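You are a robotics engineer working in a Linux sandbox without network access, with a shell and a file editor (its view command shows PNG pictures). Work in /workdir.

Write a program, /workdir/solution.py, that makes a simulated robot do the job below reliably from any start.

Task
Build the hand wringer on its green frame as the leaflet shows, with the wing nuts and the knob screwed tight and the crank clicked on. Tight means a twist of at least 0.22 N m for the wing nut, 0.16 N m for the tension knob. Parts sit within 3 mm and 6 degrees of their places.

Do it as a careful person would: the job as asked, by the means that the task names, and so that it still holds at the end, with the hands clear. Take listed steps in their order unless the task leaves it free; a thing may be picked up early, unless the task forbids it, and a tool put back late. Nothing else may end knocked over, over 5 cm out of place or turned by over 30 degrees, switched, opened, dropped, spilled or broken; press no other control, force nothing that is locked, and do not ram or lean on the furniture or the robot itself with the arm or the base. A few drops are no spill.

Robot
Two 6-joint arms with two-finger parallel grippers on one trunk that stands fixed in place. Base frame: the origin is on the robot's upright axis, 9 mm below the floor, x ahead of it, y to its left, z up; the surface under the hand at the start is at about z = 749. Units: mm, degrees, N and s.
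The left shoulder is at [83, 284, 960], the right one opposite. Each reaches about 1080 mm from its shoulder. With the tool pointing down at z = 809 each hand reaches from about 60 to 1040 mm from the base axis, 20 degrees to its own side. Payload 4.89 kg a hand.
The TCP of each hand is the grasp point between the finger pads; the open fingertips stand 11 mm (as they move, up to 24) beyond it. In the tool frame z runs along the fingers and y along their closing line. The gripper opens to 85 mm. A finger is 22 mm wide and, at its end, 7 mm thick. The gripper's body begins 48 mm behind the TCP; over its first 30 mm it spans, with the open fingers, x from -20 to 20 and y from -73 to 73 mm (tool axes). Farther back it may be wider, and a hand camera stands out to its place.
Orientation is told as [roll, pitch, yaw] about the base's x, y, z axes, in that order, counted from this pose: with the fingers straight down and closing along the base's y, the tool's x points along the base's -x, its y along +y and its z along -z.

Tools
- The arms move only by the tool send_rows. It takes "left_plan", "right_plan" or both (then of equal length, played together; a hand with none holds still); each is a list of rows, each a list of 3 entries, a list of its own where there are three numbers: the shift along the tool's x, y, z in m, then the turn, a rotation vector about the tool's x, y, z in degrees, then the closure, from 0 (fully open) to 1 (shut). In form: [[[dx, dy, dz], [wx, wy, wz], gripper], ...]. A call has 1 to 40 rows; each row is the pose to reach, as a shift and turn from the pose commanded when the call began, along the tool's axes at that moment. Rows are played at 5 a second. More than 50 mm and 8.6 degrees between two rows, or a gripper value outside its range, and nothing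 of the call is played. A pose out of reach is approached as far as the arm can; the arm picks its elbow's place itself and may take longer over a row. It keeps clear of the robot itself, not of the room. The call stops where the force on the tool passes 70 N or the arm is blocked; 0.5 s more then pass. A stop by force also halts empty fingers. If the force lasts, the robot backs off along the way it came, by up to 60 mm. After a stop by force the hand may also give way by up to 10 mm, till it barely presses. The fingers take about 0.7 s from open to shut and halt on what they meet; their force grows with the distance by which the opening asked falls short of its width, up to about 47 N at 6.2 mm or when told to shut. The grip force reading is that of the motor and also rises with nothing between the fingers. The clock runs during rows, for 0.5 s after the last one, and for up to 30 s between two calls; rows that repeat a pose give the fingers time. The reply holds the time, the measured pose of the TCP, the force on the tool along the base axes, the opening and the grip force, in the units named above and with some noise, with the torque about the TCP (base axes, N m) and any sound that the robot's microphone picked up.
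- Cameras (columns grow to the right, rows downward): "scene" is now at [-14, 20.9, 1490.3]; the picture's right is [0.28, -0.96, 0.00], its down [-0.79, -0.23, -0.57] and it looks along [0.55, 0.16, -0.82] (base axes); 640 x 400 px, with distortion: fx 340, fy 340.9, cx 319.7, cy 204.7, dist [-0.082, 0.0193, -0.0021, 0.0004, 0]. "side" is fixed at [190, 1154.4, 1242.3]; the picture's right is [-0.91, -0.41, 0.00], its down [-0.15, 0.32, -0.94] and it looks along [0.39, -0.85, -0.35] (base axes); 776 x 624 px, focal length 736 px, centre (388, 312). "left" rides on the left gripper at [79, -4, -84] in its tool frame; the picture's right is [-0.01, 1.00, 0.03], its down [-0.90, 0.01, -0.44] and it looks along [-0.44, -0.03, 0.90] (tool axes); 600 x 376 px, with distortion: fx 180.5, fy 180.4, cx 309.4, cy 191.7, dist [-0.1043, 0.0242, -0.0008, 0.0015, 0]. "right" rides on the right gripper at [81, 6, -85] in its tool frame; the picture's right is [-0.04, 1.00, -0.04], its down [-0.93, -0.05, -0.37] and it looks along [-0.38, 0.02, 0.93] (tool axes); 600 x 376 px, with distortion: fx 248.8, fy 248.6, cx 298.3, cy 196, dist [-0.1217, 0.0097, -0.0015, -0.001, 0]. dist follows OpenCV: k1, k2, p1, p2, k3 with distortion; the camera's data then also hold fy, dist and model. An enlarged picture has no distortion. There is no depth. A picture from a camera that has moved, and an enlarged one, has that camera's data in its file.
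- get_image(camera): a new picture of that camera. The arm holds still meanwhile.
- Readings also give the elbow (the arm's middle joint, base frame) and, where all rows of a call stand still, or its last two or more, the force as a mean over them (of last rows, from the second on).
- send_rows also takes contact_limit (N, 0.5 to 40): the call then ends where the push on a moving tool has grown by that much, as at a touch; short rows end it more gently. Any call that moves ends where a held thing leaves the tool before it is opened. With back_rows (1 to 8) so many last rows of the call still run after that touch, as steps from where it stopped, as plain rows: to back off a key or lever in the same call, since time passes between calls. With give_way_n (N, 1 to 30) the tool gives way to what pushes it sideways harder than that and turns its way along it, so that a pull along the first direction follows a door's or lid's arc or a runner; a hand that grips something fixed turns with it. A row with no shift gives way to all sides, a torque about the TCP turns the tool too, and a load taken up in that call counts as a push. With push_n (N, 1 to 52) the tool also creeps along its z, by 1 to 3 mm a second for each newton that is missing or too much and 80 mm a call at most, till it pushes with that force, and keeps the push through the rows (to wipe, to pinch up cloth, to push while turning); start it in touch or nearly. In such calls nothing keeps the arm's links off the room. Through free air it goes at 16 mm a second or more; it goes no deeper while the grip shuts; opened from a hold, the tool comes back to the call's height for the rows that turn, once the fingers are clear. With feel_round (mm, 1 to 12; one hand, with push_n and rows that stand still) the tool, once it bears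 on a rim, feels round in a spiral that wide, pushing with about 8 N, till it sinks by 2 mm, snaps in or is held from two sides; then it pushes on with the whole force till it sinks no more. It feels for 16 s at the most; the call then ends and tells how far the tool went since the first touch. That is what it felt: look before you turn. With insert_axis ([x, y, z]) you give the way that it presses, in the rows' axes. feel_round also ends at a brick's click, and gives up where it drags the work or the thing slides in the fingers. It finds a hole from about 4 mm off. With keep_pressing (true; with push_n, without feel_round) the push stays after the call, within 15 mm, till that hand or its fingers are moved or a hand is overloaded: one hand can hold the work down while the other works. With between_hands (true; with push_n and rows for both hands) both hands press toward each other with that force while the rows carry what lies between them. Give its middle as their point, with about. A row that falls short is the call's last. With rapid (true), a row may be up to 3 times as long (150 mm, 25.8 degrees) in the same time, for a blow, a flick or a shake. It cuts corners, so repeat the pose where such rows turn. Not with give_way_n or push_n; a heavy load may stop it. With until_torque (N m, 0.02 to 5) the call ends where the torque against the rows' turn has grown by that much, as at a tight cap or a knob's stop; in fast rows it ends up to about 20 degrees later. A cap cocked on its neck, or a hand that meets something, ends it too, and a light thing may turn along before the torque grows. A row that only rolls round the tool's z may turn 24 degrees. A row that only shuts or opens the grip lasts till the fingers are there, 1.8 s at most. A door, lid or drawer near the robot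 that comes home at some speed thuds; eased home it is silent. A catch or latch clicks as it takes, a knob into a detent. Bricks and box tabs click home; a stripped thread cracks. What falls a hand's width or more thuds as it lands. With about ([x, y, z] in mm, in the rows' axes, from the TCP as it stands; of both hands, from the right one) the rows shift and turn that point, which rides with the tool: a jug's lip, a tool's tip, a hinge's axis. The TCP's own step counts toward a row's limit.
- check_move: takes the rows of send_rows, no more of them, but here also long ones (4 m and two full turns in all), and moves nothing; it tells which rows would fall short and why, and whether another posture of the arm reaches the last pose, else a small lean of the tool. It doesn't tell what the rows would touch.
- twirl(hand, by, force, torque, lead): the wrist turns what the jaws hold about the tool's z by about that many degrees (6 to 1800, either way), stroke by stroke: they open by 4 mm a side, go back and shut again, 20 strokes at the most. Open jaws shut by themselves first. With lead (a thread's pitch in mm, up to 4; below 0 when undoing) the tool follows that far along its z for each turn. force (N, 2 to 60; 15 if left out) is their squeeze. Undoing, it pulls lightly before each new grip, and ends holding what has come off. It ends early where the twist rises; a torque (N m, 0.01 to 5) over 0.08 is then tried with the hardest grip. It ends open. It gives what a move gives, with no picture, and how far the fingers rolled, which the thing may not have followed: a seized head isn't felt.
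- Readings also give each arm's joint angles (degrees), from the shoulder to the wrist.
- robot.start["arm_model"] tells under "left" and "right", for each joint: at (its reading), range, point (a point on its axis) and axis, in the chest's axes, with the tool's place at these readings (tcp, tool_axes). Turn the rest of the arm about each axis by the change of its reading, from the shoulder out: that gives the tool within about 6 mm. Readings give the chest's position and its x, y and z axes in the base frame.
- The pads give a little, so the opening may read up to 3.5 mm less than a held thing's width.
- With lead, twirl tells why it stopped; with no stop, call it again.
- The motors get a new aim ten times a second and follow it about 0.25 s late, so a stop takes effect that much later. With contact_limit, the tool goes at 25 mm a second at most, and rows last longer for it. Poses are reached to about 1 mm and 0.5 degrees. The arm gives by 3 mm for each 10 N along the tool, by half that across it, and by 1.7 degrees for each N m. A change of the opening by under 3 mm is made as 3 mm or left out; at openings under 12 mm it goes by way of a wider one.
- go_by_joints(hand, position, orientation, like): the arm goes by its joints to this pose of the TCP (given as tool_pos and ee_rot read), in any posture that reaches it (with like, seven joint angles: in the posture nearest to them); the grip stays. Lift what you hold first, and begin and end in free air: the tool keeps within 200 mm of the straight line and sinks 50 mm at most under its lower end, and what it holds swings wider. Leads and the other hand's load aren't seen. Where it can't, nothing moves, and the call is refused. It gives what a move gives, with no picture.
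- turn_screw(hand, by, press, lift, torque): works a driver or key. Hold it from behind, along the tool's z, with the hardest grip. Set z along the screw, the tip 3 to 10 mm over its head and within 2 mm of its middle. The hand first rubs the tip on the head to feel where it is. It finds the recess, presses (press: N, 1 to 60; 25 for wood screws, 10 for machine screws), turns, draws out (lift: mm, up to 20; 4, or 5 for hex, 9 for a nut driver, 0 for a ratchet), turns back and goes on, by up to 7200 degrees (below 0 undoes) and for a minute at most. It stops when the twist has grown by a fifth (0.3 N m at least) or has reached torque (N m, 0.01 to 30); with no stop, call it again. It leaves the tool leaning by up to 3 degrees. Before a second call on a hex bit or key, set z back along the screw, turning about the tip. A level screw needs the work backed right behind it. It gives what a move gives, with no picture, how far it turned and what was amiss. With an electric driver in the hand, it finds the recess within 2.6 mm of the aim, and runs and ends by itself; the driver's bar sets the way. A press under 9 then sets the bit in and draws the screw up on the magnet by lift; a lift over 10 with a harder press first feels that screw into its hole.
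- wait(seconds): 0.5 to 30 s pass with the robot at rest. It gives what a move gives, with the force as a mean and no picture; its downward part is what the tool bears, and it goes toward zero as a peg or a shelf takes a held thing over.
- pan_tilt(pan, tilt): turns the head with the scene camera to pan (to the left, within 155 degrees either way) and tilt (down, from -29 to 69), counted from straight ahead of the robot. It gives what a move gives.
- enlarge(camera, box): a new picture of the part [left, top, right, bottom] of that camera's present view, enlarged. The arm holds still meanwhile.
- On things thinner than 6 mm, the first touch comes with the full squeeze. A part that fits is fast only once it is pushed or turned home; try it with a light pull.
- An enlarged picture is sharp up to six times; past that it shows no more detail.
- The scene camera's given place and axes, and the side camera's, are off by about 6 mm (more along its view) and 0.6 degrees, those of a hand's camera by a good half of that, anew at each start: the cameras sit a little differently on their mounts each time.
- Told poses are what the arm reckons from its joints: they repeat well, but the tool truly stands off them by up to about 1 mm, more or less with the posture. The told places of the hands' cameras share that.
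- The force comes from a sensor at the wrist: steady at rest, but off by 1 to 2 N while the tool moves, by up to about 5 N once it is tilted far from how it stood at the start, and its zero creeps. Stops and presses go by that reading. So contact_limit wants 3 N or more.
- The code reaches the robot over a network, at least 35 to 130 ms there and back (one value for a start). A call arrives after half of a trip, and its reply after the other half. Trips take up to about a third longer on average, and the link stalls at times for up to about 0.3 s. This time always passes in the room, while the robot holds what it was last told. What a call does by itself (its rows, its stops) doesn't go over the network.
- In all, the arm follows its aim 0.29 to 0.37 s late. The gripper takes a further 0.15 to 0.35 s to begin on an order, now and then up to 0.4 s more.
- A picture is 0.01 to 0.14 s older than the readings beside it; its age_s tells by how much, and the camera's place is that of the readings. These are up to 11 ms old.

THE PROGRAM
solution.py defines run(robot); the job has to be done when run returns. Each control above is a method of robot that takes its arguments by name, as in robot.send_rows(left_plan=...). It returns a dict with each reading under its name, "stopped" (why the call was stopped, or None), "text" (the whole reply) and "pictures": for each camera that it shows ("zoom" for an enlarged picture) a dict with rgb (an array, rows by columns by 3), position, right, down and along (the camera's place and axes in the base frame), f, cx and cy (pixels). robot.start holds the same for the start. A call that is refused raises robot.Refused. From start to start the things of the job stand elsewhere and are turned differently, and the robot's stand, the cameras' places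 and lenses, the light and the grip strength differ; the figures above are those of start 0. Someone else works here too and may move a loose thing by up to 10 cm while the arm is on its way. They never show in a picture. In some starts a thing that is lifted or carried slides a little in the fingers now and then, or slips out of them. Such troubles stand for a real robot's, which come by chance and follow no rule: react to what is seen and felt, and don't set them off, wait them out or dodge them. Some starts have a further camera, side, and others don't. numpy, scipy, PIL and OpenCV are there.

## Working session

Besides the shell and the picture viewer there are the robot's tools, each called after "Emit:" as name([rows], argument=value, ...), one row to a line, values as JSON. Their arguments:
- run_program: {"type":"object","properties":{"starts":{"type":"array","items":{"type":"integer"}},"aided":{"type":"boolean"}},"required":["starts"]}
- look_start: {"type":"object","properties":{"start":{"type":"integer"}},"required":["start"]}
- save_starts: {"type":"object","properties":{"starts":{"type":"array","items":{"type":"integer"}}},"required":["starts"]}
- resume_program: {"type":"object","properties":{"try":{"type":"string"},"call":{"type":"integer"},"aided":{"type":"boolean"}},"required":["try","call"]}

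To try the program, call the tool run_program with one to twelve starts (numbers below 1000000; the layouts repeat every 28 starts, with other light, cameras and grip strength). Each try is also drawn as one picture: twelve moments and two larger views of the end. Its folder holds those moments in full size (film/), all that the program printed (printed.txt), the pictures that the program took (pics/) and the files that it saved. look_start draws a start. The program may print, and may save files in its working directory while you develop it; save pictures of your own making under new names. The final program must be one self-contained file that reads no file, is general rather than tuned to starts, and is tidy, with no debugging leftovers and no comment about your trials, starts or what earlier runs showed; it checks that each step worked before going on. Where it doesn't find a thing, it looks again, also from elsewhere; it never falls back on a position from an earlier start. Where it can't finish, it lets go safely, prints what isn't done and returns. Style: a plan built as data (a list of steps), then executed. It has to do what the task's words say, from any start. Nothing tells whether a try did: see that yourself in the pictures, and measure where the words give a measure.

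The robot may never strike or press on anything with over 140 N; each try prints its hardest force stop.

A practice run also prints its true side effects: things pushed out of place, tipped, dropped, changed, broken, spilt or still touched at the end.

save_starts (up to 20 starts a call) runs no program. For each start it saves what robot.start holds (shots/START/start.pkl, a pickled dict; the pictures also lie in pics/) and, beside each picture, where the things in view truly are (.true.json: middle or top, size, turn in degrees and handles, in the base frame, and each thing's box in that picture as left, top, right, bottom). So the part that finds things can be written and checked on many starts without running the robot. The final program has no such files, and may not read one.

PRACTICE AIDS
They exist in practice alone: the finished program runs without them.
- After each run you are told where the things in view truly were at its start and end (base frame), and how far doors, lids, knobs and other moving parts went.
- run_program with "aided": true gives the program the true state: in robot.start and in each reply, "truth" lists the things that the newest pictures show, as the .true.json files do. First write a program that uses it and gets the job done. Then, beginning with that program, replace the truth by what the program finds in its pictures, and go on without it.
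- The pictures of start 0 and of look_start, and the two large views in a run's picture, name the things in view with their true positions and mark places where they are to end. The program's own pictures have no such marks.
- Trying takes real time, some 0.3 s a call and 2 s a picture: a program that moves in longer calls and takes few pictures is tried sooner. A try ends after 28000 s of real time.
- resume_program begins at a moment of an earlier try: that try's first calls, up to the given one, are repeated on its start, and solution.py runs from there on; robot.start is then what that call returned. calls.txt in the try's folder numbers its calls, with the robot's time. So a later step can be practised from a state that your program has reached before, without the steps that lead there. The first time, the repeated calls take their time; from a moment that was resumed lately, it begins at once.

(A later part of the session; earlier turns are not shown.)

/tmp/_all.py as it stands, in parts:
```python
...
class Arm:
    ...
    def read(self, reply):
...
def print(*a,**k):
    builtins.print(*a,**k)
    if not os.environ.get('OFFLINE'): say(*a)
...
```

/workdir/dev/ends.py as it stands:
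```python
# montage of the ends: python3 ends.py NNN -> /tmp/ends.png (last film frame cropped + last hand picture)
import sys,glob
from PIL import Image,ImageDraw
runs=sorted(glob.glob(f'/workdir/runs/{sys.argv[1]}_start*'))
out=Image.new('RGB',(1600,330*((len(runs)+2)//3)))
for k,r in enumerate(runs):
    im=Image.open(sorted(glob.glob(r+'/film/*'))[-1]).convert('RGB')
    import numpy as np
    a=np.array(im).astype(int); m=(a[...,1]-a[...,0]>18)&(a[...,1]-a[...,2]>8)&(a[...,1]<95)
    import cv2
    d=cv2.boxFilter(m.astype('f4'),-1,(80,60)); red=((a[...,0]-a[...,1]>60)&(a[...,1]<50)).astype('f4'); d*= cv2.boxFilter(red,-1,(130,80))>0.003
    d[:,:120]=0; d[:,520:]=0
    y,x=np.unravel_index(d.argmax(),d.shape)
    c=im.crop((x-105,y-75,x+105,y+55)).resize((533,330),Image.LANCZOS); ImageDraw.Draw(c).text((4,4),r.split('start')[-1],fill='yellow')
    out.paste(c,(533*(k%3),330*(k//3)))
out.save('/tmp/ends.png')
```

Emit:
run_program(starts=[315,316,317,318,319,320,321,322,323])

```text
start 315: the program ran to its end; ended at 1521 s after 645 calls; force stops 0; side effects: none; picture: runs/053_start315/film.png
truly, at the start (base frame, mm): drip pan middle [608.0, 129.0, 755.0], turned -94.0 degrees; pale bearing block middle [791.0, -33.0, 756.0], turned 98.0 degrees; dark bearing block middle [519.0, 475.0, 761.0], turned -43.0 degrees; coil spring middle [653.0, 243.0, 758.0], turned -65.0 degrees; feed board middle [738.0, 345.0, 750.0], turned -167.0 degrees; pale bearing block middle [506.0, -105.0, 756.0], turned -171.0 degrees; dark bearing block middle [741.0, -40.0, 761.0], turned -162.0 degrees; coil spring middle [617.0, 3.0, 758.0], turned 33.0 degrees; feed board middle [530.0, 196.0, 750.0], turned -87.0 degrees; grey roller middle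 [742.0, 471.0, 775.0], turned 68.0 degrees; white roller middle [762.0, 549.0, 775.0], turned 68.0 degrees; pressure bar middle [707.0, -206.0, 750.0], turned 168.0 degrees; top bridge middle [689.0, -333.0, 754.0], turned -12.0 degrees; gear guard middle [527.0, 379.0, 798.0], turned 111.0 degrees; wing nut middle [669.0, 131.0, 753.0], turned 47.0 degrees; wing nut middle [463.0, -333.0, 753.0], turned -149.0 degrees
truly, at the end (base frame, mm): drip pan middle [735.0, 120.0, 763.0], turned 86.0 degrees; pale bearing block middle [726.0, 15.0, 814.0], turned 86.0 degrees; dark bearing block middle [742.0, 225.0, 889.0], turned -94.0 degrees; coil spring middle [726.0, 15.0, 909.0], turned -40.0 degrees; feed board middle [674.0, 124.0, 830.0], turned 86.0 degrees; pale bearing block middle [742.0, 225.0, 814.0], turned -94.0 degrees; dark bearing block middle [726.0, 15.0, 889.0], turned 86.0 degrees; coil spring middle [742.0, 224.0, 909.0], turned 30.0 degrees; feed board middle [795.0, 115.0, 830.0], turned -94.0 degrees; grey roller middle [735.0, 118.0, 826.0], turned -4.0 degrees; white roller middle [736.0, 127.0, 872.0], turned -4.0 degrees; pressure bar middle [735.0, 120.0, 929.0], turned 86.0 degrees; top bridge middle [735.0, 119.0, 952.0], turned 86.0 degrees; gear guard middle [745.0, 252.0, 848.0], turned -94.0 degrees; wing nut middle [752.0, 13.0, 965.0], turned -98.0 degrees; wing nut middle [716.0, 226.0, 965.0], turned -10.0 degrees
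Fitting the pale bearing block: the fingers did not close on the pale bearing block.
Fitting the pale bearing block: the fingers did not close on the pale bearing block.
The wringer is built.

start 316: the program ran to its end; ended at 1697 s after 753 calls; force stops 0; side effects: none; picture: runs/053_start316/film.png
truly, at the start (base frame, mm): drip pan middle [543.0, 204.0, 759.0], turned -88.0 degrees; pale bearing block middle [422.0, -402.0, 760.0], turned -94.0 degrees; dark bearing block middle [461.0, -355.0, 765.0], turned 37.0 degrees; coil spring middle [509.0, 7.0, 762.0], turned -98.0 degrees; feed board middle [578.0, -276.0, 754.0], turned 20.0 degrees; pale bearing block middle [427.0, 392.0, 760.0], turned 79.0 degrees; dark bearing block middle [473.0, -4.0, 765.0], turned -165.0 degrees; coil spring middle [735.0, 11.0, 762.0], turned -13.0 degrees; feed board middle [633.0, 333.0, 754.0], turned 167.0 degrees; grey roller middle [636.0, 425.0, 779.0], turned 83.0 degrees; white roller middle [636.0, 505.0, 779.0], turned 83.0 degrees; pressure bar middle [647.0, -384.0, 754.0], turned 21.0 degrees; top bridge middle [433.0, 146.0, 758.0], turned -91.0 degrees; gear guard middle [739.0, 588.0, 802.0], turned 24.0 degrees; wing nut middle [413.0, -126.0, 757.0], turned -133.0 degrees; wing nut middle [447.0, 346.0, 757.0], turned 19.0 degrees
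truly, at the end (base frame, mm): drip pan middle [630.0, 98.0, 767.0], turned 87.0 degrees; pale bearing block middle [622.0, -6.0, 818.0], turned -94.0 degrees; dark bearing block middle [636.0, 204.0, 893.0], turned 86.0 degrees; coil spring middle [636.0, 204.0, 913.0], turned -86.0 degrees; feed board middle [690.0, 94.0, 834.0], turned 86.0 degrees; pale bearing block middle [636.0, 204.0, 818.0], turned 86.0 degrees; dark bearing block middle [622.0, -6.0, 893.0], turned 86.0 degrees; coil spring middle [623.0, -6.0, 913.0], turned 86.0 degrees; feed board middle [569.0, 102.0, 834.0], turned 86.0 degrees; grey roller middle [630.0, 97.0, 830.0], turned -4.0 degrees; white roller middle [631.0, 106.0, 876.0], turned -4.0 degrees; pressure bar middle [630.0, 98.0, 933.0], turned 86.0 degrees; top bridge middle [629.0, 99.0, 956.0], turned -94.0 degrees; gear guard middle [637.0, 232.0, 852.0], turned -94.0 degrees; wing nut middle [649.0, -8.0, 969.0], turned -16.0 degrees; wing nut middle [610.0, 205.0, 969.0], turned 94.0 degrees
Fitting the coil spring: the coil spring slipped from the fingers.
Fitting the coil spring: the coil spring slipped from the fingers.
The wringer is built.

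start 317: the program ran to its end; ended at 1492 s after 738 calls; force stops 0; side effects: none; picture: runs/053_start317/film.png
truly, at the start (base frame, mm): drip pan middle [709.0, 173.0, 756.0], turned -90.0 degrees; pale bearing block middle [564.0, 257.0, 756.0], turned -64.0 degrees; dark bearing block middle [679.0, -38.0, 762.0], turned 102.0 degrees; coil spring middle [604.0, -135.0, 759.0], turned -72.0 degrees; feed board middle [851.0, -229.0, 751.0], turned -174.0 degrees; pale bearing block middle [612.0, -42.0, 756.0], turned -64.0 degrees; dark bearing block middle [650.0, -218.0, 762.0], turned -162.0 degrees; coil spring middle [729.0, -115.0, 759.0], turned 165.0 degrees; feed board middle [855.0, 369.0, 751.0], turned -12.0 degrees; grey roller middle [729.0, 498.0, 776.0], turned 102.0 degrees; white roller middle [703.0, 574.0, 776.0], turned 102.0 degrees; pressure bar middle [897.0, -362.0, 751.0], turned 138.0 degrees; top bridge middle [580.0, 106.0, 755.0], turned -87.0 degrees; gear guard middle [582.0, 363.0, 799.0], turned -89.0 degrees; wing nut middle [732.0, -13.0, 754.0], turned -30.0 degrees; wing nut middle [682.0, -382.0, 754.0], turned 162.0 degrees
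truly, at the end (base frame, mm): drip pan middle [809.0, 124.0, 764.0], turned 94.0 degrees; pale bearing block middle [815.0, 20.0, 814.0], turned -86.0 degrees; dark bearing block middle [802.0, 229.0, 890.0], turned 94.0 degrees; coil spring middle [815.0, 19.0, 910.0], turned -35.0 degrees; feed board middle [870.0, 128.0, 831.0], turned -86.0 degrees; pale bearing block middle [802.0, 229.0, 814.0], turned -86.0 degrees; dark bearing block middle [816.0, 20.0, 890.0], turned -86.0 degrees; coil spring middle [802.0, 228.0, 910.0], turned -162.0 degrees; feed board middle [749.0, 121.0, 831.0], turned -86.0 degrees; grey roller middle [808.0, 122.0, 827.0], turned 4.0 degrees; white roller middle [809.0, 131.0, 872.0], turned 4.0 degrees; pressure bar middle [808.0, 124.0, 930.0], turned -86.0 degrees; top bridge middle [809.0, 124.0, 953.0], turned -86.0 degrees; gear guard middle [801.0, 257.0, 849.0], turned -86.0 degrees; wing nut middle [776.0, 227.0, 966.0], turned 99.0 degrees; wing nut middle [842.0, 21.0, 966.0], turned 77.0 degrees
Fitting the drip pan: the fingers did not close on the drip pan.
Fitting the coil spring: the coil spring does not show in its place.
The wringer is built.

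start 318: the program ran to its end; ended at 1442 s after 636 calls; force stops 0; side effects: none; picture: runs/053_start318/film.png
truly, at the start (base frame, mm): drip pan middle [593.0, 278.0, 752.0], turned -86.0 degrees; pale bearing block middle [460.0, -10.0, 752.0], turned 86.0 degrees; dark bearing block middle [618.0, 487.0, 758.0], turned -45.0 degrees; coil spring middle [546.0, 146.0, 755.0], turned -111.0 degrees; feed board middle [675.0, -89.0, 747.0], turned 8.0 degrees; pale bearing block middle [765.0, -181.0, 752.0], turned -119.0 degrees; dark bearing block middle [506.0, 590.0, 758.0], turned 155.0 degrees; coil spring middle [495.0, 73.0, 755.0], turned -86.0 degrees; feed board middle [657.0, -282.0, 747.0], turned -174.0 degrees; grey roller middle [764.0, 624.0, 772.0], turned 102.0 degrees; white roller middle [738.0, 701.0, 772.0], turned 102.0 degrees; pressure bar middle [767.0, 447.0, 747.0], turned -20.0 degrees; top bridge middle [483.0, 230.0, 751.0], turned -92.0 degrees; gear guard middle [496.0, 382.0, 795.0], turned -81.0 degrees; wing nut middle [653.0, 51.0, 750.0], turned 163.0 degrees; wing nut middle [467.0, -248.0, 750.0], turned -148.0 degrees
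truly, at the end (base frame, mm): drip pan middle [708.0, 256.0, 760.0], turned -94.0 degrees; pale bearing block middle [715.0, 362.0, 810.0], turned 86.0 degrees; dark bearing block middle [716.0, 362.0, 885.0], turned -94.0 degrees; coil spring middle [715.0, 362.0, 905.0], turned -101.0 degrees; feed board middle [768.0, 252.0, 827.0], turned 86.0 degrees; pale bearing block middle [700.0, 152.0, 810.0], turned -94.0 degrees; dark bearing block middle [701.0, 152.0, 885.0], turned 86.0 degrees; coil spring middle [700.0, 152.0, 905.0], turned -60.0 degrees; feed board middle [647.0, 261.0, 827.0], turned -94.0 degrees; grey roller middle [707.0, 255.0, 822.0], turned -4.0 degrees; white roller middle [709.0, 264.0, 868.0], turned -4.0 degrees; pressure bar middle [709.0, 256.0, 925.0], turned 86.0 degrees; top bridge middle [708.0, 256.0, 949.0], turned 86.0 degrees; gear guard middle [717.0, 389.0, 845.0], turned -94.0 degrees; wing nut middle [726.0, 150.0, 962.0], turned -97.0 degrees; wing nut middle [689.0, 363.0, 962.0], turned -68.0 degrees
Fitting the drip pan: the fingers did not close on the drip pan.
The wringer is built.

start 319: the program ran to its end; ended at 4089 s after 1666 calls; force stops 0; side effects: none; picture: runs/053_start319/film.png
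truly, at the start (base frame, mm): drip pan middle [479.0, 221.0, 756.0], turned 97.0 degrees; pale bearing block middle [479.0, -209.0, 756.0], turned -58.0 degrees; dark bearing block middle [495.0, 352.0, 762.0], turned 132.0 degrees; coil spring middle [685.0, 180.0, 759.0], turned -8.0 degrees; feed board middle [595.0, -114.0, 751.0], turned 7.0 degrees; pale bearing block middle [391.0, 77.0, 756.0], turned -42.0 degrees; dark bearing block middle [478.0, 34.0, 762.0], turned 115.0 degrees; coil spring middle [471.0, -307.0, 759.0], turned 14.0 degrees; feed board middle [619.0, -193.0, 751.0], turned 5.0 degrees; grey roller middle [559.0, 596.0, 776.0], turned 79.0 degrees; white roller middle [562.0, 677.0, 776.0], turned 78.0 degrees; pressure bar middle [623.0, 443.0, 751.0], turned -171.0 degrees; top bridge middle [364.0, 245.0, 755.0], turned -86.0 degrees; gear guard middle [448.0, 459.0, 799.0], turned -159.0 degrees; wing nut middle [357.0, 424.0, 754.0], turned -106.0 degrees; wing nut middle [545.0, 188.0, 753.0], turned 115.0 degrees
truly, at the end (base frame, mm): drip pan middle [599.0, 228.0, 764.0], turned -88.0 degrees; pale bearing block middle [602.0, 123.0, 814.0], turned -88.0 degrees; dark bearing block middle [602.0, 123.0, 890.0], turned 92.0 degrees; coil spring middle [602.0, 123.0, 910.0], turned 113.0 degrees; feed board middle [659.0, 230.0, 831.0], turned -88.0 degrees; pale bearing block middle [594.0, 333.0, 814.0], turned -88.0 degrees; dark bearing block middle [594.0, 333.0, 890.0], turned 92.0 degrees; coil spring middle [595.0, 332.0, 910.0], turned 76.0 degrees; feed board middle [538.0, 224.0, 831.0], turned 92.0 degrees; grey roller middle [599.0, 226.0, 827.0], turned 2.0 degrees; white roller middle [599.0, 236.0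, 872.0], turned 2.0 degrees; pressure bar middle [599.0, 228.0, 930.0], turned 92.0 degrees; top bridge middle [598.0, 228.0, 953.0], turned -88.0 degrees; gear guard middle [593.0, 360.0, 849.0], turned -88.0 degrees; wing nut middle [568.0, 331.0, 966.0], turned -61.0 degrees; wing nut middle [628.0, 123.0, 966.0], turned 89.0 degrees
Fitting the wing nut: the wing nut has to be taken in another way.
Fitting the wing nut: the wing nut does not come to lie as it should.
Fitting the wing nut: the wing nut does not come to lie as it should.
Fitting the wing nut: the wing nut is not where it was.
Fitting the wing nut: the wing nut is not where it was.
Fitting the wing nut: the wing nut is not where it was.
Fitting the wing nut: the wing nut does not come to lie as it should.
The wringer is built.

start 320: the program ran to its end; ended at 1377 s after 597 calls; force stops 0; side effects: none; picture: runs/053_start320/film.png
truly, at the start (base frame, mm): drip pan middle [546.0, 256.0, 761.0], turned -85.0 degrees; pale bearing block middle [395.0, -232.0, 761.0], turned -93.0 degrees; dark bearing block middle [531.0, 409.0, 767.0], turned 47.0 degrees; coil spring middle [507.0, -243.0, 764.0], turned -73.0 degrees; feed board middle [671.0, -135.0, 756.0], turned 6.0 degrees; pale bearing block middle [450.0, 40.0, 761.0], turned 83.0 degrees; dark bearing block middle [596.0, 478.0, 767.0], turned 40.0 degrees; coil spring middle [516.0, 110.0, 764.0], turned -11.0 degrees; feed board middle [637.0, -272.0, 756.0], turned -41.0 degrees; grey roller middle [683.0, 605.0, 780.0], turned 80.0 degrees; white roller middle [687.0, 685.0, 780.0], turned 80.0 degrees; pressure bar middle [748.0, 483.0, 756.0], turned 173.0 degrees; top bridge middle [443.0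, 220.0, 760.0], turned -93.0 degrees; gear guard middle [770.0, 405.0, 804.0], turned 51.0 degrees; wing nut middle [456.0, -12.0, 759.0], turned 133.0 degrees; wing nut middle [530.0, 69.0, 759.0], turned -24.0 degrees
truly, at the end (base frame, mm): drip pan middle [665.0, 229.0, 769.0], turned 87.0 degrees; pale bearing block middle [672.0, 334.0, 819.0], turned -94.0 degrees; dark bearing block middle [672.0, 334.0, 895.0], turned 86.0 degrees; coil spring middle [658.0, 124.0, 915.0], turned -76.0 degrees; feed board middle [605.0, 232.0, 836.0], turned 86.0 degrees; pale bearing block middle [658.0, 125.0, 819.0], turned 86.0 degrees; dark bearing block middle [658.0, 124.0, 895.0], turned 86.0 degrees; coil spring middle [672.0, 334.0, 915.0], turned 15.0 degrees; feed board middle [726.0, 225.0, 836.0], turned -94.0 degrees; grey roller middle [664.0, 227.0, 831.0], turned -4.0 degrees; white roller middle [665.0, 236.0, 877.0], turned -4.0 degrees; pressure bar middle [666.0, 229.0, 935.0], turned 86.0 degrees; top bridge middle [666.0, 229.0, 958.0], turned -93.0 degrees; gear guard middle [674.0, 361.0, 854.0], turned -93.0 degrees; wing nut middle [685.0, 122.0, 971.0], turned 80.0 degrees; wing nut middle [646.0, 335.0, 971.0], turned 97.0 degrees
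Fitting the tension knob: the tension knob is not where it was.
The wringer is built.

start 321: the program ran to its end; ended at 1492 s after 645 calls; force stops 0; side effects: none; picture: runs/053_start321/film.png
truly, at the start (base frame, mm): drip pan middle [428.0, 300.0, 745.0], turned -81.0 degrees; pale bearing block middle [612.0, 77.0, 745.0], turned 177.0 degrees; dark bearing block middle [274.0, 592.0, 751.0], turned 155.0 degrees; coil spring middle [343.0, 13.0, 748.0], turned -123.0 degrees; feed board middle [565.0, -16.0, 740.0], turned -3.0 degrees; pale bearing block middle [415.0, 141.0, 745.0], turned -18.0 degrees; dark bearing block middle [349.0, 614.0, 751.0], turned -2.0 degrees; coil spring middle [299.0, 144.0, 748.0], turned 83.0 degrees; feed board middle [562.0, -99.0, 740.0], turned 6.0 degrees; grey roller middle [528.0, 669.0, 765.0], turned 96.0 degrees; white roller middle [507.0, 748.0, 765.0], turned 95.0 degrees; pressure bar middle [527.0, 596.0, 740.0], turned 0.0 degrees; top bridge middle [316.0, 330.0, 744.0], turned -90.0 degrees; gear guard middle [585.0, 494.0, 788.0], turned 169.0 degrees; wing nut middle [479.0, -203.0, 743.0], turned 79.0 degrees; wing nut middle [630.0, 148.0, 743.0], turned 65.0 degrees
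truly, at the end (base frame, mm): drip pan middle [532.0, 328.0, 753.0], turned 96.0 degrees; pale bearing block middle [519.0, 433.0, 803.0], turned -84.0 degrees; dark bearing block middle [543.0, 224.0, 879.0], turned 96.0 degrees; coil spring middle [542.0, 223.0, 899.0], turned -72.0 degrees; feed board middle [592.0, 334.0, 820.0], turned -84.0 degrees; pale bearing block middle [542.0, 224.0, 803.0], turned 96.0 degrees; dark bearing block middle [520.0, 433.0, 879.0], turned -84.0 degrees; coil spring middle [520.0, 433.0, 899.0], turned 105.0 degrees; feed board middle [472.0, 321.0, 820.0], turned 96.0 degrees; grey roller middle [530.0, 326.0, 816.0], turned 6.0 degrees; white roller middle [531.0, 336.0, 861.0], turned 6.0 degrees; pressure bar middle [532.0, 328.0, 919.0], turned -84.0 degrees; top bridge middle [532.0, 328.0, 942.0], turned 96.0 degrees; gear guard middle [518.0, 460.0, 838.0], turned -84.0 degrees; wing nut middle [494.0, 430.0, 955.0], turned -178.0 degrees; wing nut middle [568.0, 226.0, 955.0], turned 94.0 degrees
Fitting the feed board: the feed board slipped from the fingers.
The wringer is built.

start 322: the program ran to its end; ended at 1441 s after 676 calls; force stops 0; side effects: none; picture: runs/053_start322/film.png
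truly, at the start (base frame, mm): drip pan middle [690.0, 285.0, 752.0], turned -98.0 degrees; pale bearing block middle [661.0, 49.0, 753.0], turned 32.0 degrees; dark bearing block middle [580.0, -16.0, 758.0], turned 12.0 degrees; coil spring middle [658.0, -31.0, 755.0], turned 147.0 degrees; feed board middle [802.0, -60.0, 747.0], turned -22.0 degrees; pale bearing block middle [726.0, 409.0, 753.0], turned -35.0 degrees; dark bearing block middle [665.0, 119.0, 758.0], turned 148.0 degrees; coil spring middle [590.0, 57.0, 755.0], turned -122.0 degrees; feed board middle [787.0, -146.0, 747.0], turned -9.0 degrees; grey roller middle [711.0, 613.0, 772.0], turned 83.0 degrees; white roller middle [711.0, 693.0, 772.0], turned 83.0 degrees; pressure bar middle [843.0, 465.0, 747.0], turned -2.0 degrees; top bridge middle [556.0, 276.0, 751.0], turned -96.0 degrees; gear guard middle [600.0, 446.0, 795.0], turned -3.0 degrees; wing nut middle [650.0, 489.0, 750.0], turned 17.0 degrees; wing nut middle [571.0, -207.0, 750.0], turned 77.0 degrees
truly, at the end (base frame, mm): drip pan middle [782.0, 268.0, 760.0], turned -94.0 degrees; pale bearing block middle [789.0, 373.0, 811.0], turned 86.0 degrees; dark bearing block middle [789.0, 373.0, 886.0], turned 86.0 degrees; coil spring middle [774.0, 164.0, 906.0], turned 173.0 degrees; feed board middle [842.0, 263.0, 827.0], turned -94.0 degrees; pale bearing block middle [773.0, 164.0, 811.0], turned -94.0 degrees; dark bearing block middle [774.0, 163.0, 886.0], turned 86.0 degrees; coil spring middle [788.0, 373.0, 906.0], turned -96.0 degrees; feed board middle [721.0, 273.0, 827.0], turned 86.0 degrees; grey roller middle [780.0, 267.0, 823.0], turned -4.0 degrees; white roller middle [782.0, 275.0, 868.0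], turned -4.0 degrees; pressure bar middle [782.0, 268.0, 926.0], turned 86.0 degrees; top bridge middle [782.0, 268.0, 949.0], turned -94.0 degrees; gear guard middle [792.0, 401.0, 845.0], turned -94.0 degrees; wing nut middle [799.0, 161.0, 962.0], turned -98.0 degrees; wing nut middle [763.0, 375.0, 962.0], turned -69.0 degrees
The wringer is built.

start 323: the program ran to its end; ended at 1248 s after 563 calls; force stops 0; side effects: none; picture: runs/053_start323/film.png
truly, at the start (base frame, mm): drip pan middle [525.0, 44.0, 751.0], turned -85.0 degrees; pale bearing block middle [493.0, 224.0, 751.0], turned -43.0 degrees; dark bearing block middle [415.0, -29.0, 757.0], turned 135.0 degrees; coil spring middle [552.0, 173.0, 754.0], turned 3.0 degrees; feed board middle [692.0, -105.0, 746.0], turned -91.0 degrees; pale bearing block middle [475.0, -192.0, 751.0], turned -52.0 degrees; dark bearing block middle [523.0, -272.0, 757.0], turned -23.0 degrees; coil spring middle [465.0, -346.0, 754.0], turned -3.0 degrees; feed board middle [750.0, 344.0, 746.0], turned 175.0 degrees; grey roller middle [604.0, 513.0, 771.0], turned 62.0 degrees; white roller middle [633.0, 588.0, 771.0], turned 62.0 degrees; pressure bar middle [605.0, -369.0, 746.0], turned -163.0 degrees; top bridge middle [410.0, 138.0, 750.0], turned -89.0 degrees; gear guard middle [468.0, 308.0, 794.0], turned -139.0 degrees; wing nut middle [424.0, -131.0, 749.0], turned -2.0 degrees; wing nut middle [554.0, 277.0, 749.0], turned -106.0 degrees
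truly, at the end (base frame, mm): drip pan middle [646.0, 124.0, 759.0], turned -95.0 degrees; pale bearing block middle [654.0, 229.0, 809.0], turned 85.0 degrees; dark bearing block middle [654.0, 229.0, 885.0], turned 85.0 degrees; coil spring middle [654.0, 229.0, 905.0], turned -17.0 degrees; feed board middle [705.0, 119.0, 826.0], turned -95.0 degrees; pale bearing block middle [634.0, 20.0, 809.0], turned -95.0 degrees; dark bearing block middle [634.0, 20.0, 885.0], turned -95.0 degrees; coil spring middle [635.0, 19.0, 905.0], turned -7.0 degrees; feed board middle [584.0, 129.0, 826.0], turned 85.0 degrees; grey roller middle [645.0, 122.0, 822.0], turned -5.0 degrees; white roller middle [646.0, 132.0, 867.0], turned -5.0 degrees; pressure bar middle [645.0, 124.0, 925.0], turned -95.0 degrees; top bridge middle [644.0, 124.0, 948.0], turned -95.0 degrees; gear guard middle [657.0, 256.0, 844.0], turned -95.0 degrees; wing nut middle [661.0, 17.0, 961.0], turned 140.0 degrees; wing nut middle [628.0, 231.0, 961.0], turned -70.0 degrees
The wringer is built.
```

```bash
cd /workdir/dev && python3 ends.py 053 && ls ../runs/053_start319/pics | wc -l && ls ../runs/053_start319/pics | grep png | awk 'NR%12==0' | tr '\n' ' ' ; grep -n "def relay" -A75 p6_hand.py | head -150
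```

```text
1082
024_zoom.png 062_left.png 100_zoom.png 1039_zoom.png 1062_zoom.png 1085_zoom.png 1110_zoom.png 1130_zoom.png 1168_zoom.png 1200_zoom.png 1227_zoom.png 1249_zoom.png 1275_zoom.png 1305_zoom.png 1327_zoom.png 1350_zoom.png 1386_zoom.png 1421_zoom.png 1460_zoom.png 1558_zoom.png 1626_zoom.png 1665_zoom.png 171_zoom.png 212_zoom.png 254_zoom.png 301_zoom.png 345_zoom.png 372_zoom.png 392_zoom.png 434_zoom.png 479_zoom.png 570_zoom.png 609_zoom.png 640_zoom.png 658_zoom.png 697_zoom.png 740_zoom.png 781_zoom.png 814_zoom.png 839_zoom.png 866_zoom.png 909_zoom.png 942_zoom.png 966_zoom.png 991_zoom.png 182:    def relay(self, thing, suits, faces):
183-        """How to set the thing down elsewhere, upright in a pose that suits, or else on another of these faces, nearer to
184-        upright: a way to take it now, the twin pose that this applies to and the new pose. None if there is no way."""
185-        def ways(grasps):
186-            return [Way(grasp.cost * 0.3, arm, grasp) for arm in self.arms for grasp in grasps]
187-        for face, setting, taking in faces:
188-            firsts = list(itertools.islice(self.takes(thing, thing.pose, ways(setting)), 40))
189-            for rest in self.rests(thing, face) if firsts else ():
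190-                if (suits(rest) if face is thing.kind.faces[0]
191-                        else not taking or next(self.takes(thing, rest, ways(taking)), None)):
192-                    for way, twin, _ in firsts:
193-                        if self.can_put(way.arm, thing, rest, way.grasp, lifted(tool_for(thing.kind, twin, way.grasp), 45)):
194-                            return way, twin, rest
195-        return None
196-
197-    def locate(self, arm, thing, reaches=(10, 7, 4, 3, 2, 1, 0.6), least=0.5):
198-        """Measures a lying thing anew from where the hand is; returns whether it is there."""
199-        kind, picture = thing.kind, arm.look(thing.corners)
200-        screens = self.screens(picture, arm, thing)
201-        alike_from_behind = kind in (GUARD, *ROLLERS) and thing.pose[2, 2] > 0.99
202-        flips = spins(180) if alike_from_behind else [UPRIGHT]
203-        pose, support = max((refine_lying([picture], kind, thing.pose @ flip, reaches, screens, True) for flip in flips),
204-                            key=lambda fit: evidence(picture, kind.shape, fit[0], screens) - apart(fit[0], thing.pose)[1] / 4)
205-        say(" locate", thing.kind.name, arm.name, support, six_of(inv(thing.pose) @ pose))
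206-        case("locate", self, arm, picture, thing, thing.pose, pose)
207-        if support < least - kind.ragged:
208-            return False
209-        thing.pose = pose
210-        return True
211-
212-    def pick(self, arm, thing, grasp):
213-        name = thing.kind.name
214-        self.go(arm, self.hover(arm, thing, tool_for(thing.kind, thing.pose, grasp), grasp.opening, 2.5), grasp.opening)
215-        if not self.locate(arm, thing):
216-            thing.state = "lost"
217-            raise Trouble("the %s is not where it was" % name)
218-        lift, tool = self.can_take(arm, thing, thing.pose, grasp, 0.5), tool_for(thing.kind, thing.pose, grasp)
219-        if not lift or apart(tool, arm.pose)[1] > 40:
220-            raise Trouble("the %s has to be taken in another way" % name)
221-        self.misses.append(tool)
222-        arm.move(backed(tool, 42))
223-        touched = arm.feel_to(tool, 7, 5)
224-        if not touched and thing.kind is NUT and abs(thing.pose[2, 2]) < 0.3:      # a wing's tip may lie on the table
225-            arm.feel_to(lifted(tool, -7), 4, 1)
226-            arm.move(lifted(arm.aim, -4 * abs(tool[2, 1])))
227-            arm.set_gap(grasp.width - 5)
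228-        if not touched and arm.gap > grasp.width - 4:
229-            arm.set_gap(0)
230-        say(" grip", touched, arm.gap, grasp.width, six_of(inv(tool) @ arm.pose), arm.force)
231-        if touched or abs(arm.gap - grasp.width) > 4 or not self.locate(arm, thing, (3, 2, 1, 0.6), 0.57):
232-            thing.state = "lost"
233-            arm.set_gap(max(grasp.opening, arm.gap + 5))
234-            arm.retreat(70)
235-            raise Trouble("the fingers did not close on the " + name)
236-        self.misses.pop()
237-        arm.load, thing.state = Load(thing, grasp, inv(arm.pose) @ thing.pose, arm.gap), "held"
238-        thing.caught = 0.0
239-        if arm.follow(lift, contact_limit=25):
240-            self.let_go(arm, "lost")
241-            raise Trouble("the %s does not come free" % name)
242-
243-    def measure_load(self, arm, also=()):
244-        """Measures how the load lies in the fingers, where it may have sunk and swung; returns the picture,
245-        which also holds the other points."""
246-        load = arm.load
247-        shape = load.thing.kind.shape
248-        picture = arm.look(np.vstack([apply(arm.pose @ load.pose, shape.corners), *also]), 15)
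249-        screens = self.screens(picture, arm)
250-        pads = shift(z=fingertip(arm.gap) - 6)
251-        ray, down = unit(pads[:3, 3] - arm.mount[:3, 3]), -arm.pose[2, :3]
252-        if load.thing.kind is SPRING:      # its coils show neither a slight tilt nor its distance well
253-            spread, tilts = (0.3, 0.3, 3, 0.05, 0.05, 0.05, 6), (0,)
254-        else:
255-            roll = 10 if load.thing.kind is CRANK else 0.5      # about its round handle
256-            spread, tilts = (1 + 2 * abs(down[0]), 0.5, 4, roll, 20, 0.7, 1), np.arange(-45, 46, min(5, 170 / shape.radius))
257-
```

View /workdir/runs/053_start319/film.png

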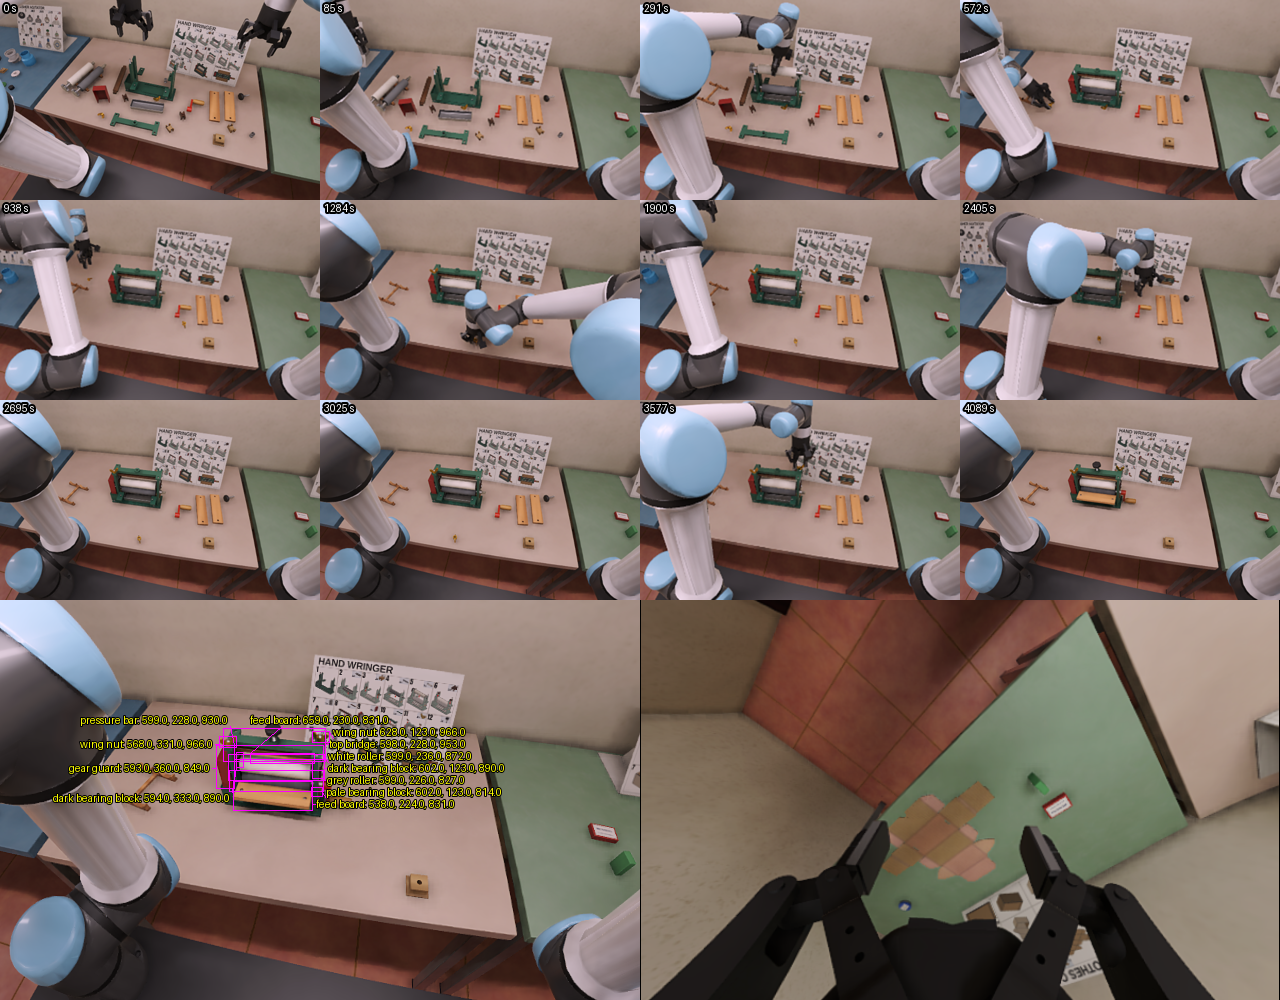

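View /tmp/ends.png

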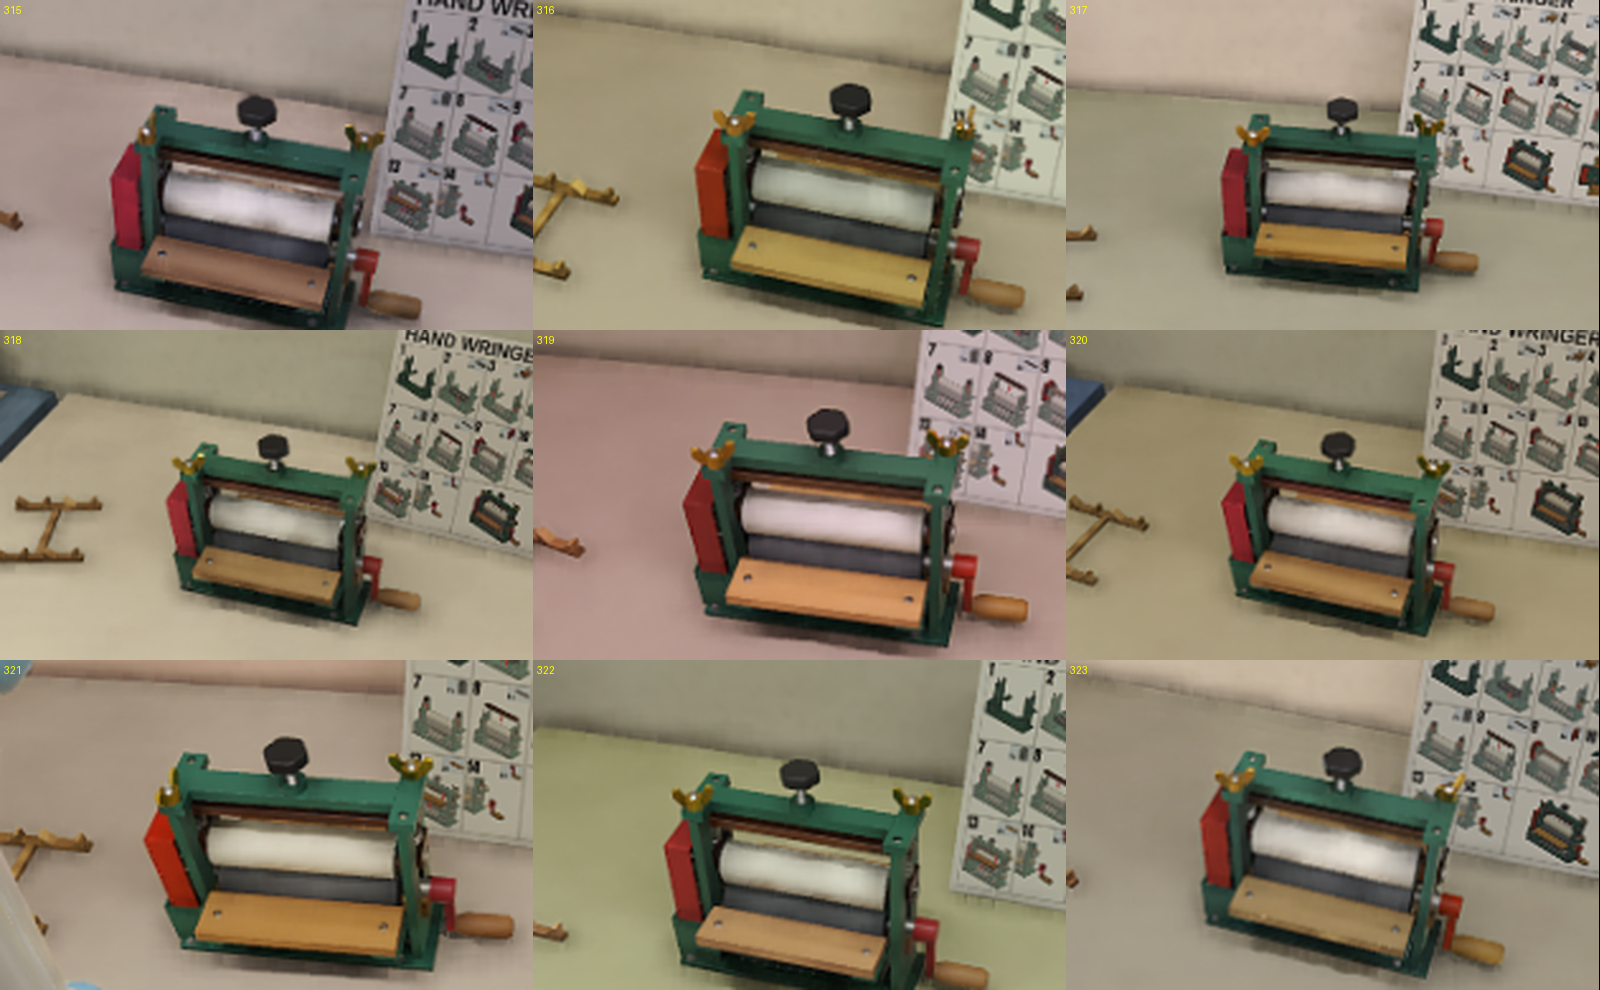

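```bash
cd /workdir/runs/053_start319 && awk '$2>700 && $2<3500 {printf "%s:%d:%s ", $1,$2,substr($4,1,1)}' calls.txt | python3 -c "
import sys,itertools
t=[x.split(':') for x in sys.stdin.read().split()]
out=[]
for k,g in itertools.groupby(t,key=lambda x:x[2]):
    g=list(g); out.append((g[0][0],g[0][1],k,len(g)))
s=''
for i,(n,tm,k,c) in enumerate(out):
    if i%24==0: s+='\n[%s %ss] '%(n,tm)
    s+=k+(str(c) if c>1 else '')
print(s)
"; cd /workdir/dev; grep -n "^NUT" -B22 -A16 p2_parts.py
```

```text
[294 703s] s3eses2eseseseseseses2eses2e
[323 779s] seseses2ge7ses2eseses7esgses
[361 862s] es2eses7esgseses2es2es6es2es5es
[404 968s] esgseses2eses3es2es7es10es17es17es14
[492 1162s] esesgses2eses2es8eseses2eses2
[527 1272s] es8eseseses2es2es2es2es4eseses
[565 1391s] eses2eseseses2eses2eseseses2
[593 1459s] ge7ses2eseses7eseseses2eses7e
[637 1561s] seses2eses2es8eseseses2es3es7e
[679 1676s] seseses2eses7eseses2eses2es8e
[719 1791s] seseses2eses2es2eses2es2es3ese
[750 1889s] s2eseseses2eses2eseseses2ge7s
[784 1958s] es2eseses7eseseses2eses7eses
[822 2058s] es2eses4es8eseseses2es2es2es2es4
[864 2195s] eseseseses2eseseses2eses2es
[891 2263s] eseses2ge7ses2eseses3esesese
[925 2343s] s2eses7eseseses2eses2es2es2es2e
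[961 2451s] ses2eses2eseseses2eses2esese
[989 2521s] ses2ge7ses2esesesgses2es2eses
[1023 2610s] eses2eses2eseseses2eses2eses
[1051 2681s] eses2ge7seses2eses7eseses2ese
[1090 2779s] s2es8eseseses2eses7eseseses2e
[1130 2896s] s2es2es2eses2eses2eses2esesese
[1160 2985s] s2eses2eseseses2ge7ses2eses2es3
[1197 3067s] eseseses2eses2es2eses2es2es2es
[1227 3159s] es2eseseses2eses2eseseses2ge7
[1261 3234s] ses2eses2es3eseseses2eses7ese
[1296 3329s] ses2eseses7eseseses2eses7ese
[1334 3422s] ses2eseses3es3es5eses6es2es5ese
214-WHITE = Kind("white roller", "white steel", Shape(roller_solids()), tumbled=[turn(x=0.8)], raised=4.9, holds=GREY.holds)
215-BAR = Kind(
216-    "pressure bar", "brown", Shape([box(pm(14.8), pm(98.4), (0, 12))] + mirrored([box(pm(9.7), (98.4, 115.2), (0, 12))], 1)),
217-    twins=spins(180, 12), tumbled=[turn(y=90)], toppling=[turn(y=40)],
218-    holds=pinches(along((0, 20, 40), 7), X, 30, (4.5, 2), LITTLE),
219-    others=pinches(along((60, 80), 7), X, 30, (4.5, 0), SLIGHT) + pinches([(-8, y, 6) for y in (0, 60)], Z, 12, (4,), (0,), X))
220-GUARD = Kind(
221-    "gear guard", "red",
222-    Shape([box(pm(31.9), (12.4, 14.9), (0, 107.7)), box(pm(29.4), (-14.9, 12.4), (105.2, 107.7))]
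223-          + mirrored([box((29.4, 31.9), (-14.9, 12.4), (0, 107.7))], 0)),
224-    tumbled=[turn(x=90), turn(x=-90), turn(y=90), turn(y=-90), turn(x=180)],
225-    holds=pinches([(0, 3, 97)], X, 64, (8,), SLIGHT),
226-    others=pinches([(0, 0, 95), (0, 0, 80)], X, 64, (8, 4), ALL_ROUND)
227-    + pinches([(-22, 0, 99), (22, 0, 99)], Y, 29.8, (8,), ALL_ROUND))
228-BRIDGE = Kind(
229-    "top bridge", "green",
230-    Shape([box(pm(13.9), pm(93.6), (0, 12)), lathe([(13, 12), (13, 20)])] + mirrored([box(pm(35.9), (93.6, 116.4), (0, 12))], 1),
231-          [rim(4.75, (x, y, 12)) for x in pm(26) for y in pm(POST_Y)] + [rim(6.6, (0, 0, 20))]),
232-    twins=spins(180), tumbled=[turn(x=175.6), turn(x=90), turn(y=90)], toppling=[turn(y=40)],
233-    holds=pinches(along((0, 20, 40), 7), X, 28, (4.5, 2), LITTLE),
234-    others=pinches(along((60, 75), 7), X, 28, (4.5, 0), SLIGHT) + pinches(along((101,), 6), X, 72, (4, -4.5), ALL_ROUND)
235-    + pinches(along((25, 60), 5), X, 28, (4.5,), LITTLE, Z) + pinches([(-6, y, 6) for y in pm(30)], Z, 12, (8,), (0,), X))
236:NUT = Kind(
237-    "wing nut", "brass", Shape(nut_solids(), [rim(3.9, (0, 0, 0), side=-1), rim(3.9, (0, 0, 11))], step=1.0),
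238-    count=2, twins=spins(180), faces=[UPRIGHT] + [turn(x=90) @ turn(z=roll) for roll in (0, -21, 21)],
239-    tumbled=[turn(x=125)], toppling=[turn(x=36)], round=True, play=7,
240-    holds=pinches([(0, 0, 10.5)], X, 39.8, (1.3, -0.2, -1.9, -3.5), (0,) + HALFWAY),
241-    others=pinches([(0, 0, 15)], X, 39.8, (2.2, 1), (-118, 118)) + pinches([(0, 0, 19)], X, 39.8, (7,), (-90, 90)),
242-    wrench=pinches([(0, 0, 16.5)], X, 39.8, (8,))[0], pitch=1.25)
243-KNOB = Kind(
244-    "tension knob", "black steel", Shape(knob_solids(), step=1.0),
245-    twins=spins(60), faces=[turn(x=90) @ turn(z=90), turn(x=90)], tumbled=[turn(x=72), turn(x=180)], round=True,
246-    holds=[grasp for grasp in pinches([(0, 0, 55)], Y, 38.9, (8,), HALFWAY) if grasp.pose[2, 0] < 0],      # its shaft in view
247-    others=pinches([(0, 0, 55)], Y, 38.9, (8, -4), ALL_ROUND) + pinches([(0, 0, 30), (0, 0, 15)], Y, 9.8, (4,), ALL_ROUND)
248-    + pinches([(0, 12, 53.5)], Z, 14, (4,), SLIGHT, -Y),
249-    wrench=pinches([(0, 0, 55)], Y, 38.9, (12,))[0], pitch=1.5)
250-BOARD = Kind(
251-    "feed board", "wood", Shape([box(pm(26), pm(97), (0, 12))], [rim(4.25, (0, y, 12)) for y in pm(82)]),
252-    count=2, twins=spins(180), tumbled=[turn(y=90)], toppling=[turn(y=40)],
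```

```bash
cd /workdir/dev; grep -n "def find_again" -B75 -A50 p5b_survey.py | grep -v "say(\|case(\|dbg(" | cut -d- -f2- | head -170
```

```text
        self.place_leaflet(shots)
        self.take_stock(shots)
        if self.missing():
            self.take_stock(self.scan_table(1))
        if self.missing():
            self.take_stock(self.scan_from_head())
        self.area = np.vstack([thing.corners[:, :2] for thing in self.things if thing.kind is not LEAFLET])

    def share_shown(self, eye, thing, but):
        """How much of the thing is not hidden from the eye by the others."""
        points = apply(thing.pose, thing.kind.shape.skin[::len(thing.kind.shape.skin) // 60 + 1])
        shown = np.ones(len(points), bool)
        for shape, pose in self.screens(None, but=but):
            shown &= ~shape.hides(apply(inv(pose), eye), apply(inv(pose), points))
        return shown.mean()

    def round_trip(self, thing, count, but):
        """Takes a hand to so many places round the thing from which it shows well, and yields the arm at each."""
        choices, rays, last = [], [], None
        for arm, length in itertools.product(self.arms, thing.kind.shape.radius + np.array((190, 280, 380))):
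            for tool in self.viewpoints(arm, thing.centre, length, (-10, 10, 30), 15) if not arm.load else ():
                eye = apply(tool, arm.mount[:3, 3])
                shown = self.share_shown(eye, thing, but) - length / 600 - arm.dazzled
                choices.append((shown, unit(eye - thing.centre), arm, tool))
        while choices and len(rays) < count:
            worth = [shown + 0.15 * (arm is last) + 0.8 * min([np.linalg.norm(ray - other) for other in rays] or [ray[2]])
                     for shown, ray, arm, _ in choices]
            _, ray, arm, tool = choices.pop(int(np.argmax(worth)))
            if self.way_to(arm, tool):
                self.go(arm, tool, FULL_GAP)
                rays.append(ray)
                last = arm
                yield arm

    def inspect(self, thing):
        """Looks at a thing from several sides to tell how it lies; returns how surely (above 0) it is what it seemed."""
        space = self.around(thing.centre, thing.kind.shape.radius + 30, max(40, np.ptp(thing.corners[:, 2])))
        views = []
        for arm in self.round_trip(thing, 3, thing):
            picture = arm.look(space, 0)
            views.append(Overhead(picture, space, [(UPPER_FRAME, self.frame.pose), arm.screen(picture)]))
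        if not views:
            return 0
        guess = thing.pose      # dev
        thing.pose, support = best_pose(views, thing.kind, thing.pose, self.backdrop(thing))
        score = rate(views, thing.kind, thing.pose)
        inspected(self, views, thing, guess)      # dev
        clashes = any(overlap(thing.kind.shape, thing.pose, *other) for other in self.backdrop(thing))
        return (score + thing.kind.ragged > 0.45) * (support + 2 * score + thing.kind.ragged - (1.9 if clashes else 1.5))

    def backdrop(self, but=None, paint=""):
        """The shapes among which a thing that has fallen is looked for; with a paint, only the frame, the leaflet
        and those of that paint."""
        return [(UPPER_FRAME if t is self.frame else t.kind.shape, t.pose) for t in self.things
                if t is not but and t.state not in ("held", "lost") and (paint in t.kind.paints or t.kind in FACING)]

    def candidates(self, kind, spot):
        """Yields what may be a thing of this kind: round the spot first, then all over the table."""
        half, places = kind.shape.radius + 120, []
        space = box((-420, 380), (-700, 680), (0, 110)) + self.frame.pose[:3, 3]
        for look in (lambda: self.look_down(spot, 2 * half + 30, 1.6 * half) + self.look_down(spot, 440, 400, 1),
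                     self.scan_table, lambda: self.scan_table(1), self.scan_from_head):
            shots = look()
            for known in (self.backdrop(), self.backdrop(paint=kind.paints.split()[0])):
                views = [Overhead(picture, space, known + ([arm.screen(picture)] if arm else [])) for picture, arm in shots]
                seen = sorted(sightings(views, kind, kind.faces + kind.tumbled, known, 3), key=lambda s: -s[0])
                for score, pose in seen:
                    thing = Thing(kind, pose)
                    if score > 0.38 and all(np.linalg.norm(thing.centre - other) > 25 for other in places):
                        places.append(thing.centre)
                        yield thing

261:    def find_again(self, kind, spot):
        """Looks for a thing that is not where it was, till it is sure or has looked everywhere. Returns whether it is found."""
        found, best = [], 0
        for thing in self.candidates(kind, spot):
            self.things.append(thing)
            try:
                sureness = self.inspect(thing)
            finally:
                self.things.remove(thing)
            if sureness > best:
                found, best = [thing], sureness
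            if best > 0.3:
                break
        self.things += found
        return bool(found)
```

```bash
cd /workdir/runs/053_start319/pics && python3 - <<'EOF'
import glob
from PIL import Image,ImageDraw
def mont(lo,hi,out,cols=9,w=176,h=130):
    fs=sorted((f for f in glob.glob('*_zoom.png') if lo<=int(f.split('_')[0])<=hi),key=lambda f:int(f.split('_')[0]))
    im=Image.new('RGB',(cols*w,h*((len(fs)+cols-1)//cols)))
    for k,f in enumerate(fs):
        a=Image.open(f).convert('RGB'); a.thumbnail((w,h)); ImageDraw.Draw(a).text((2,2),f.split('_')[0],fill='blue'); im.paste(a,(w*(k%cols),h*(k//cols)))
    im.save(out); print(len(fs))
mont(490,690,'/tmp/m1.png')
EOF
```

```text
55
```

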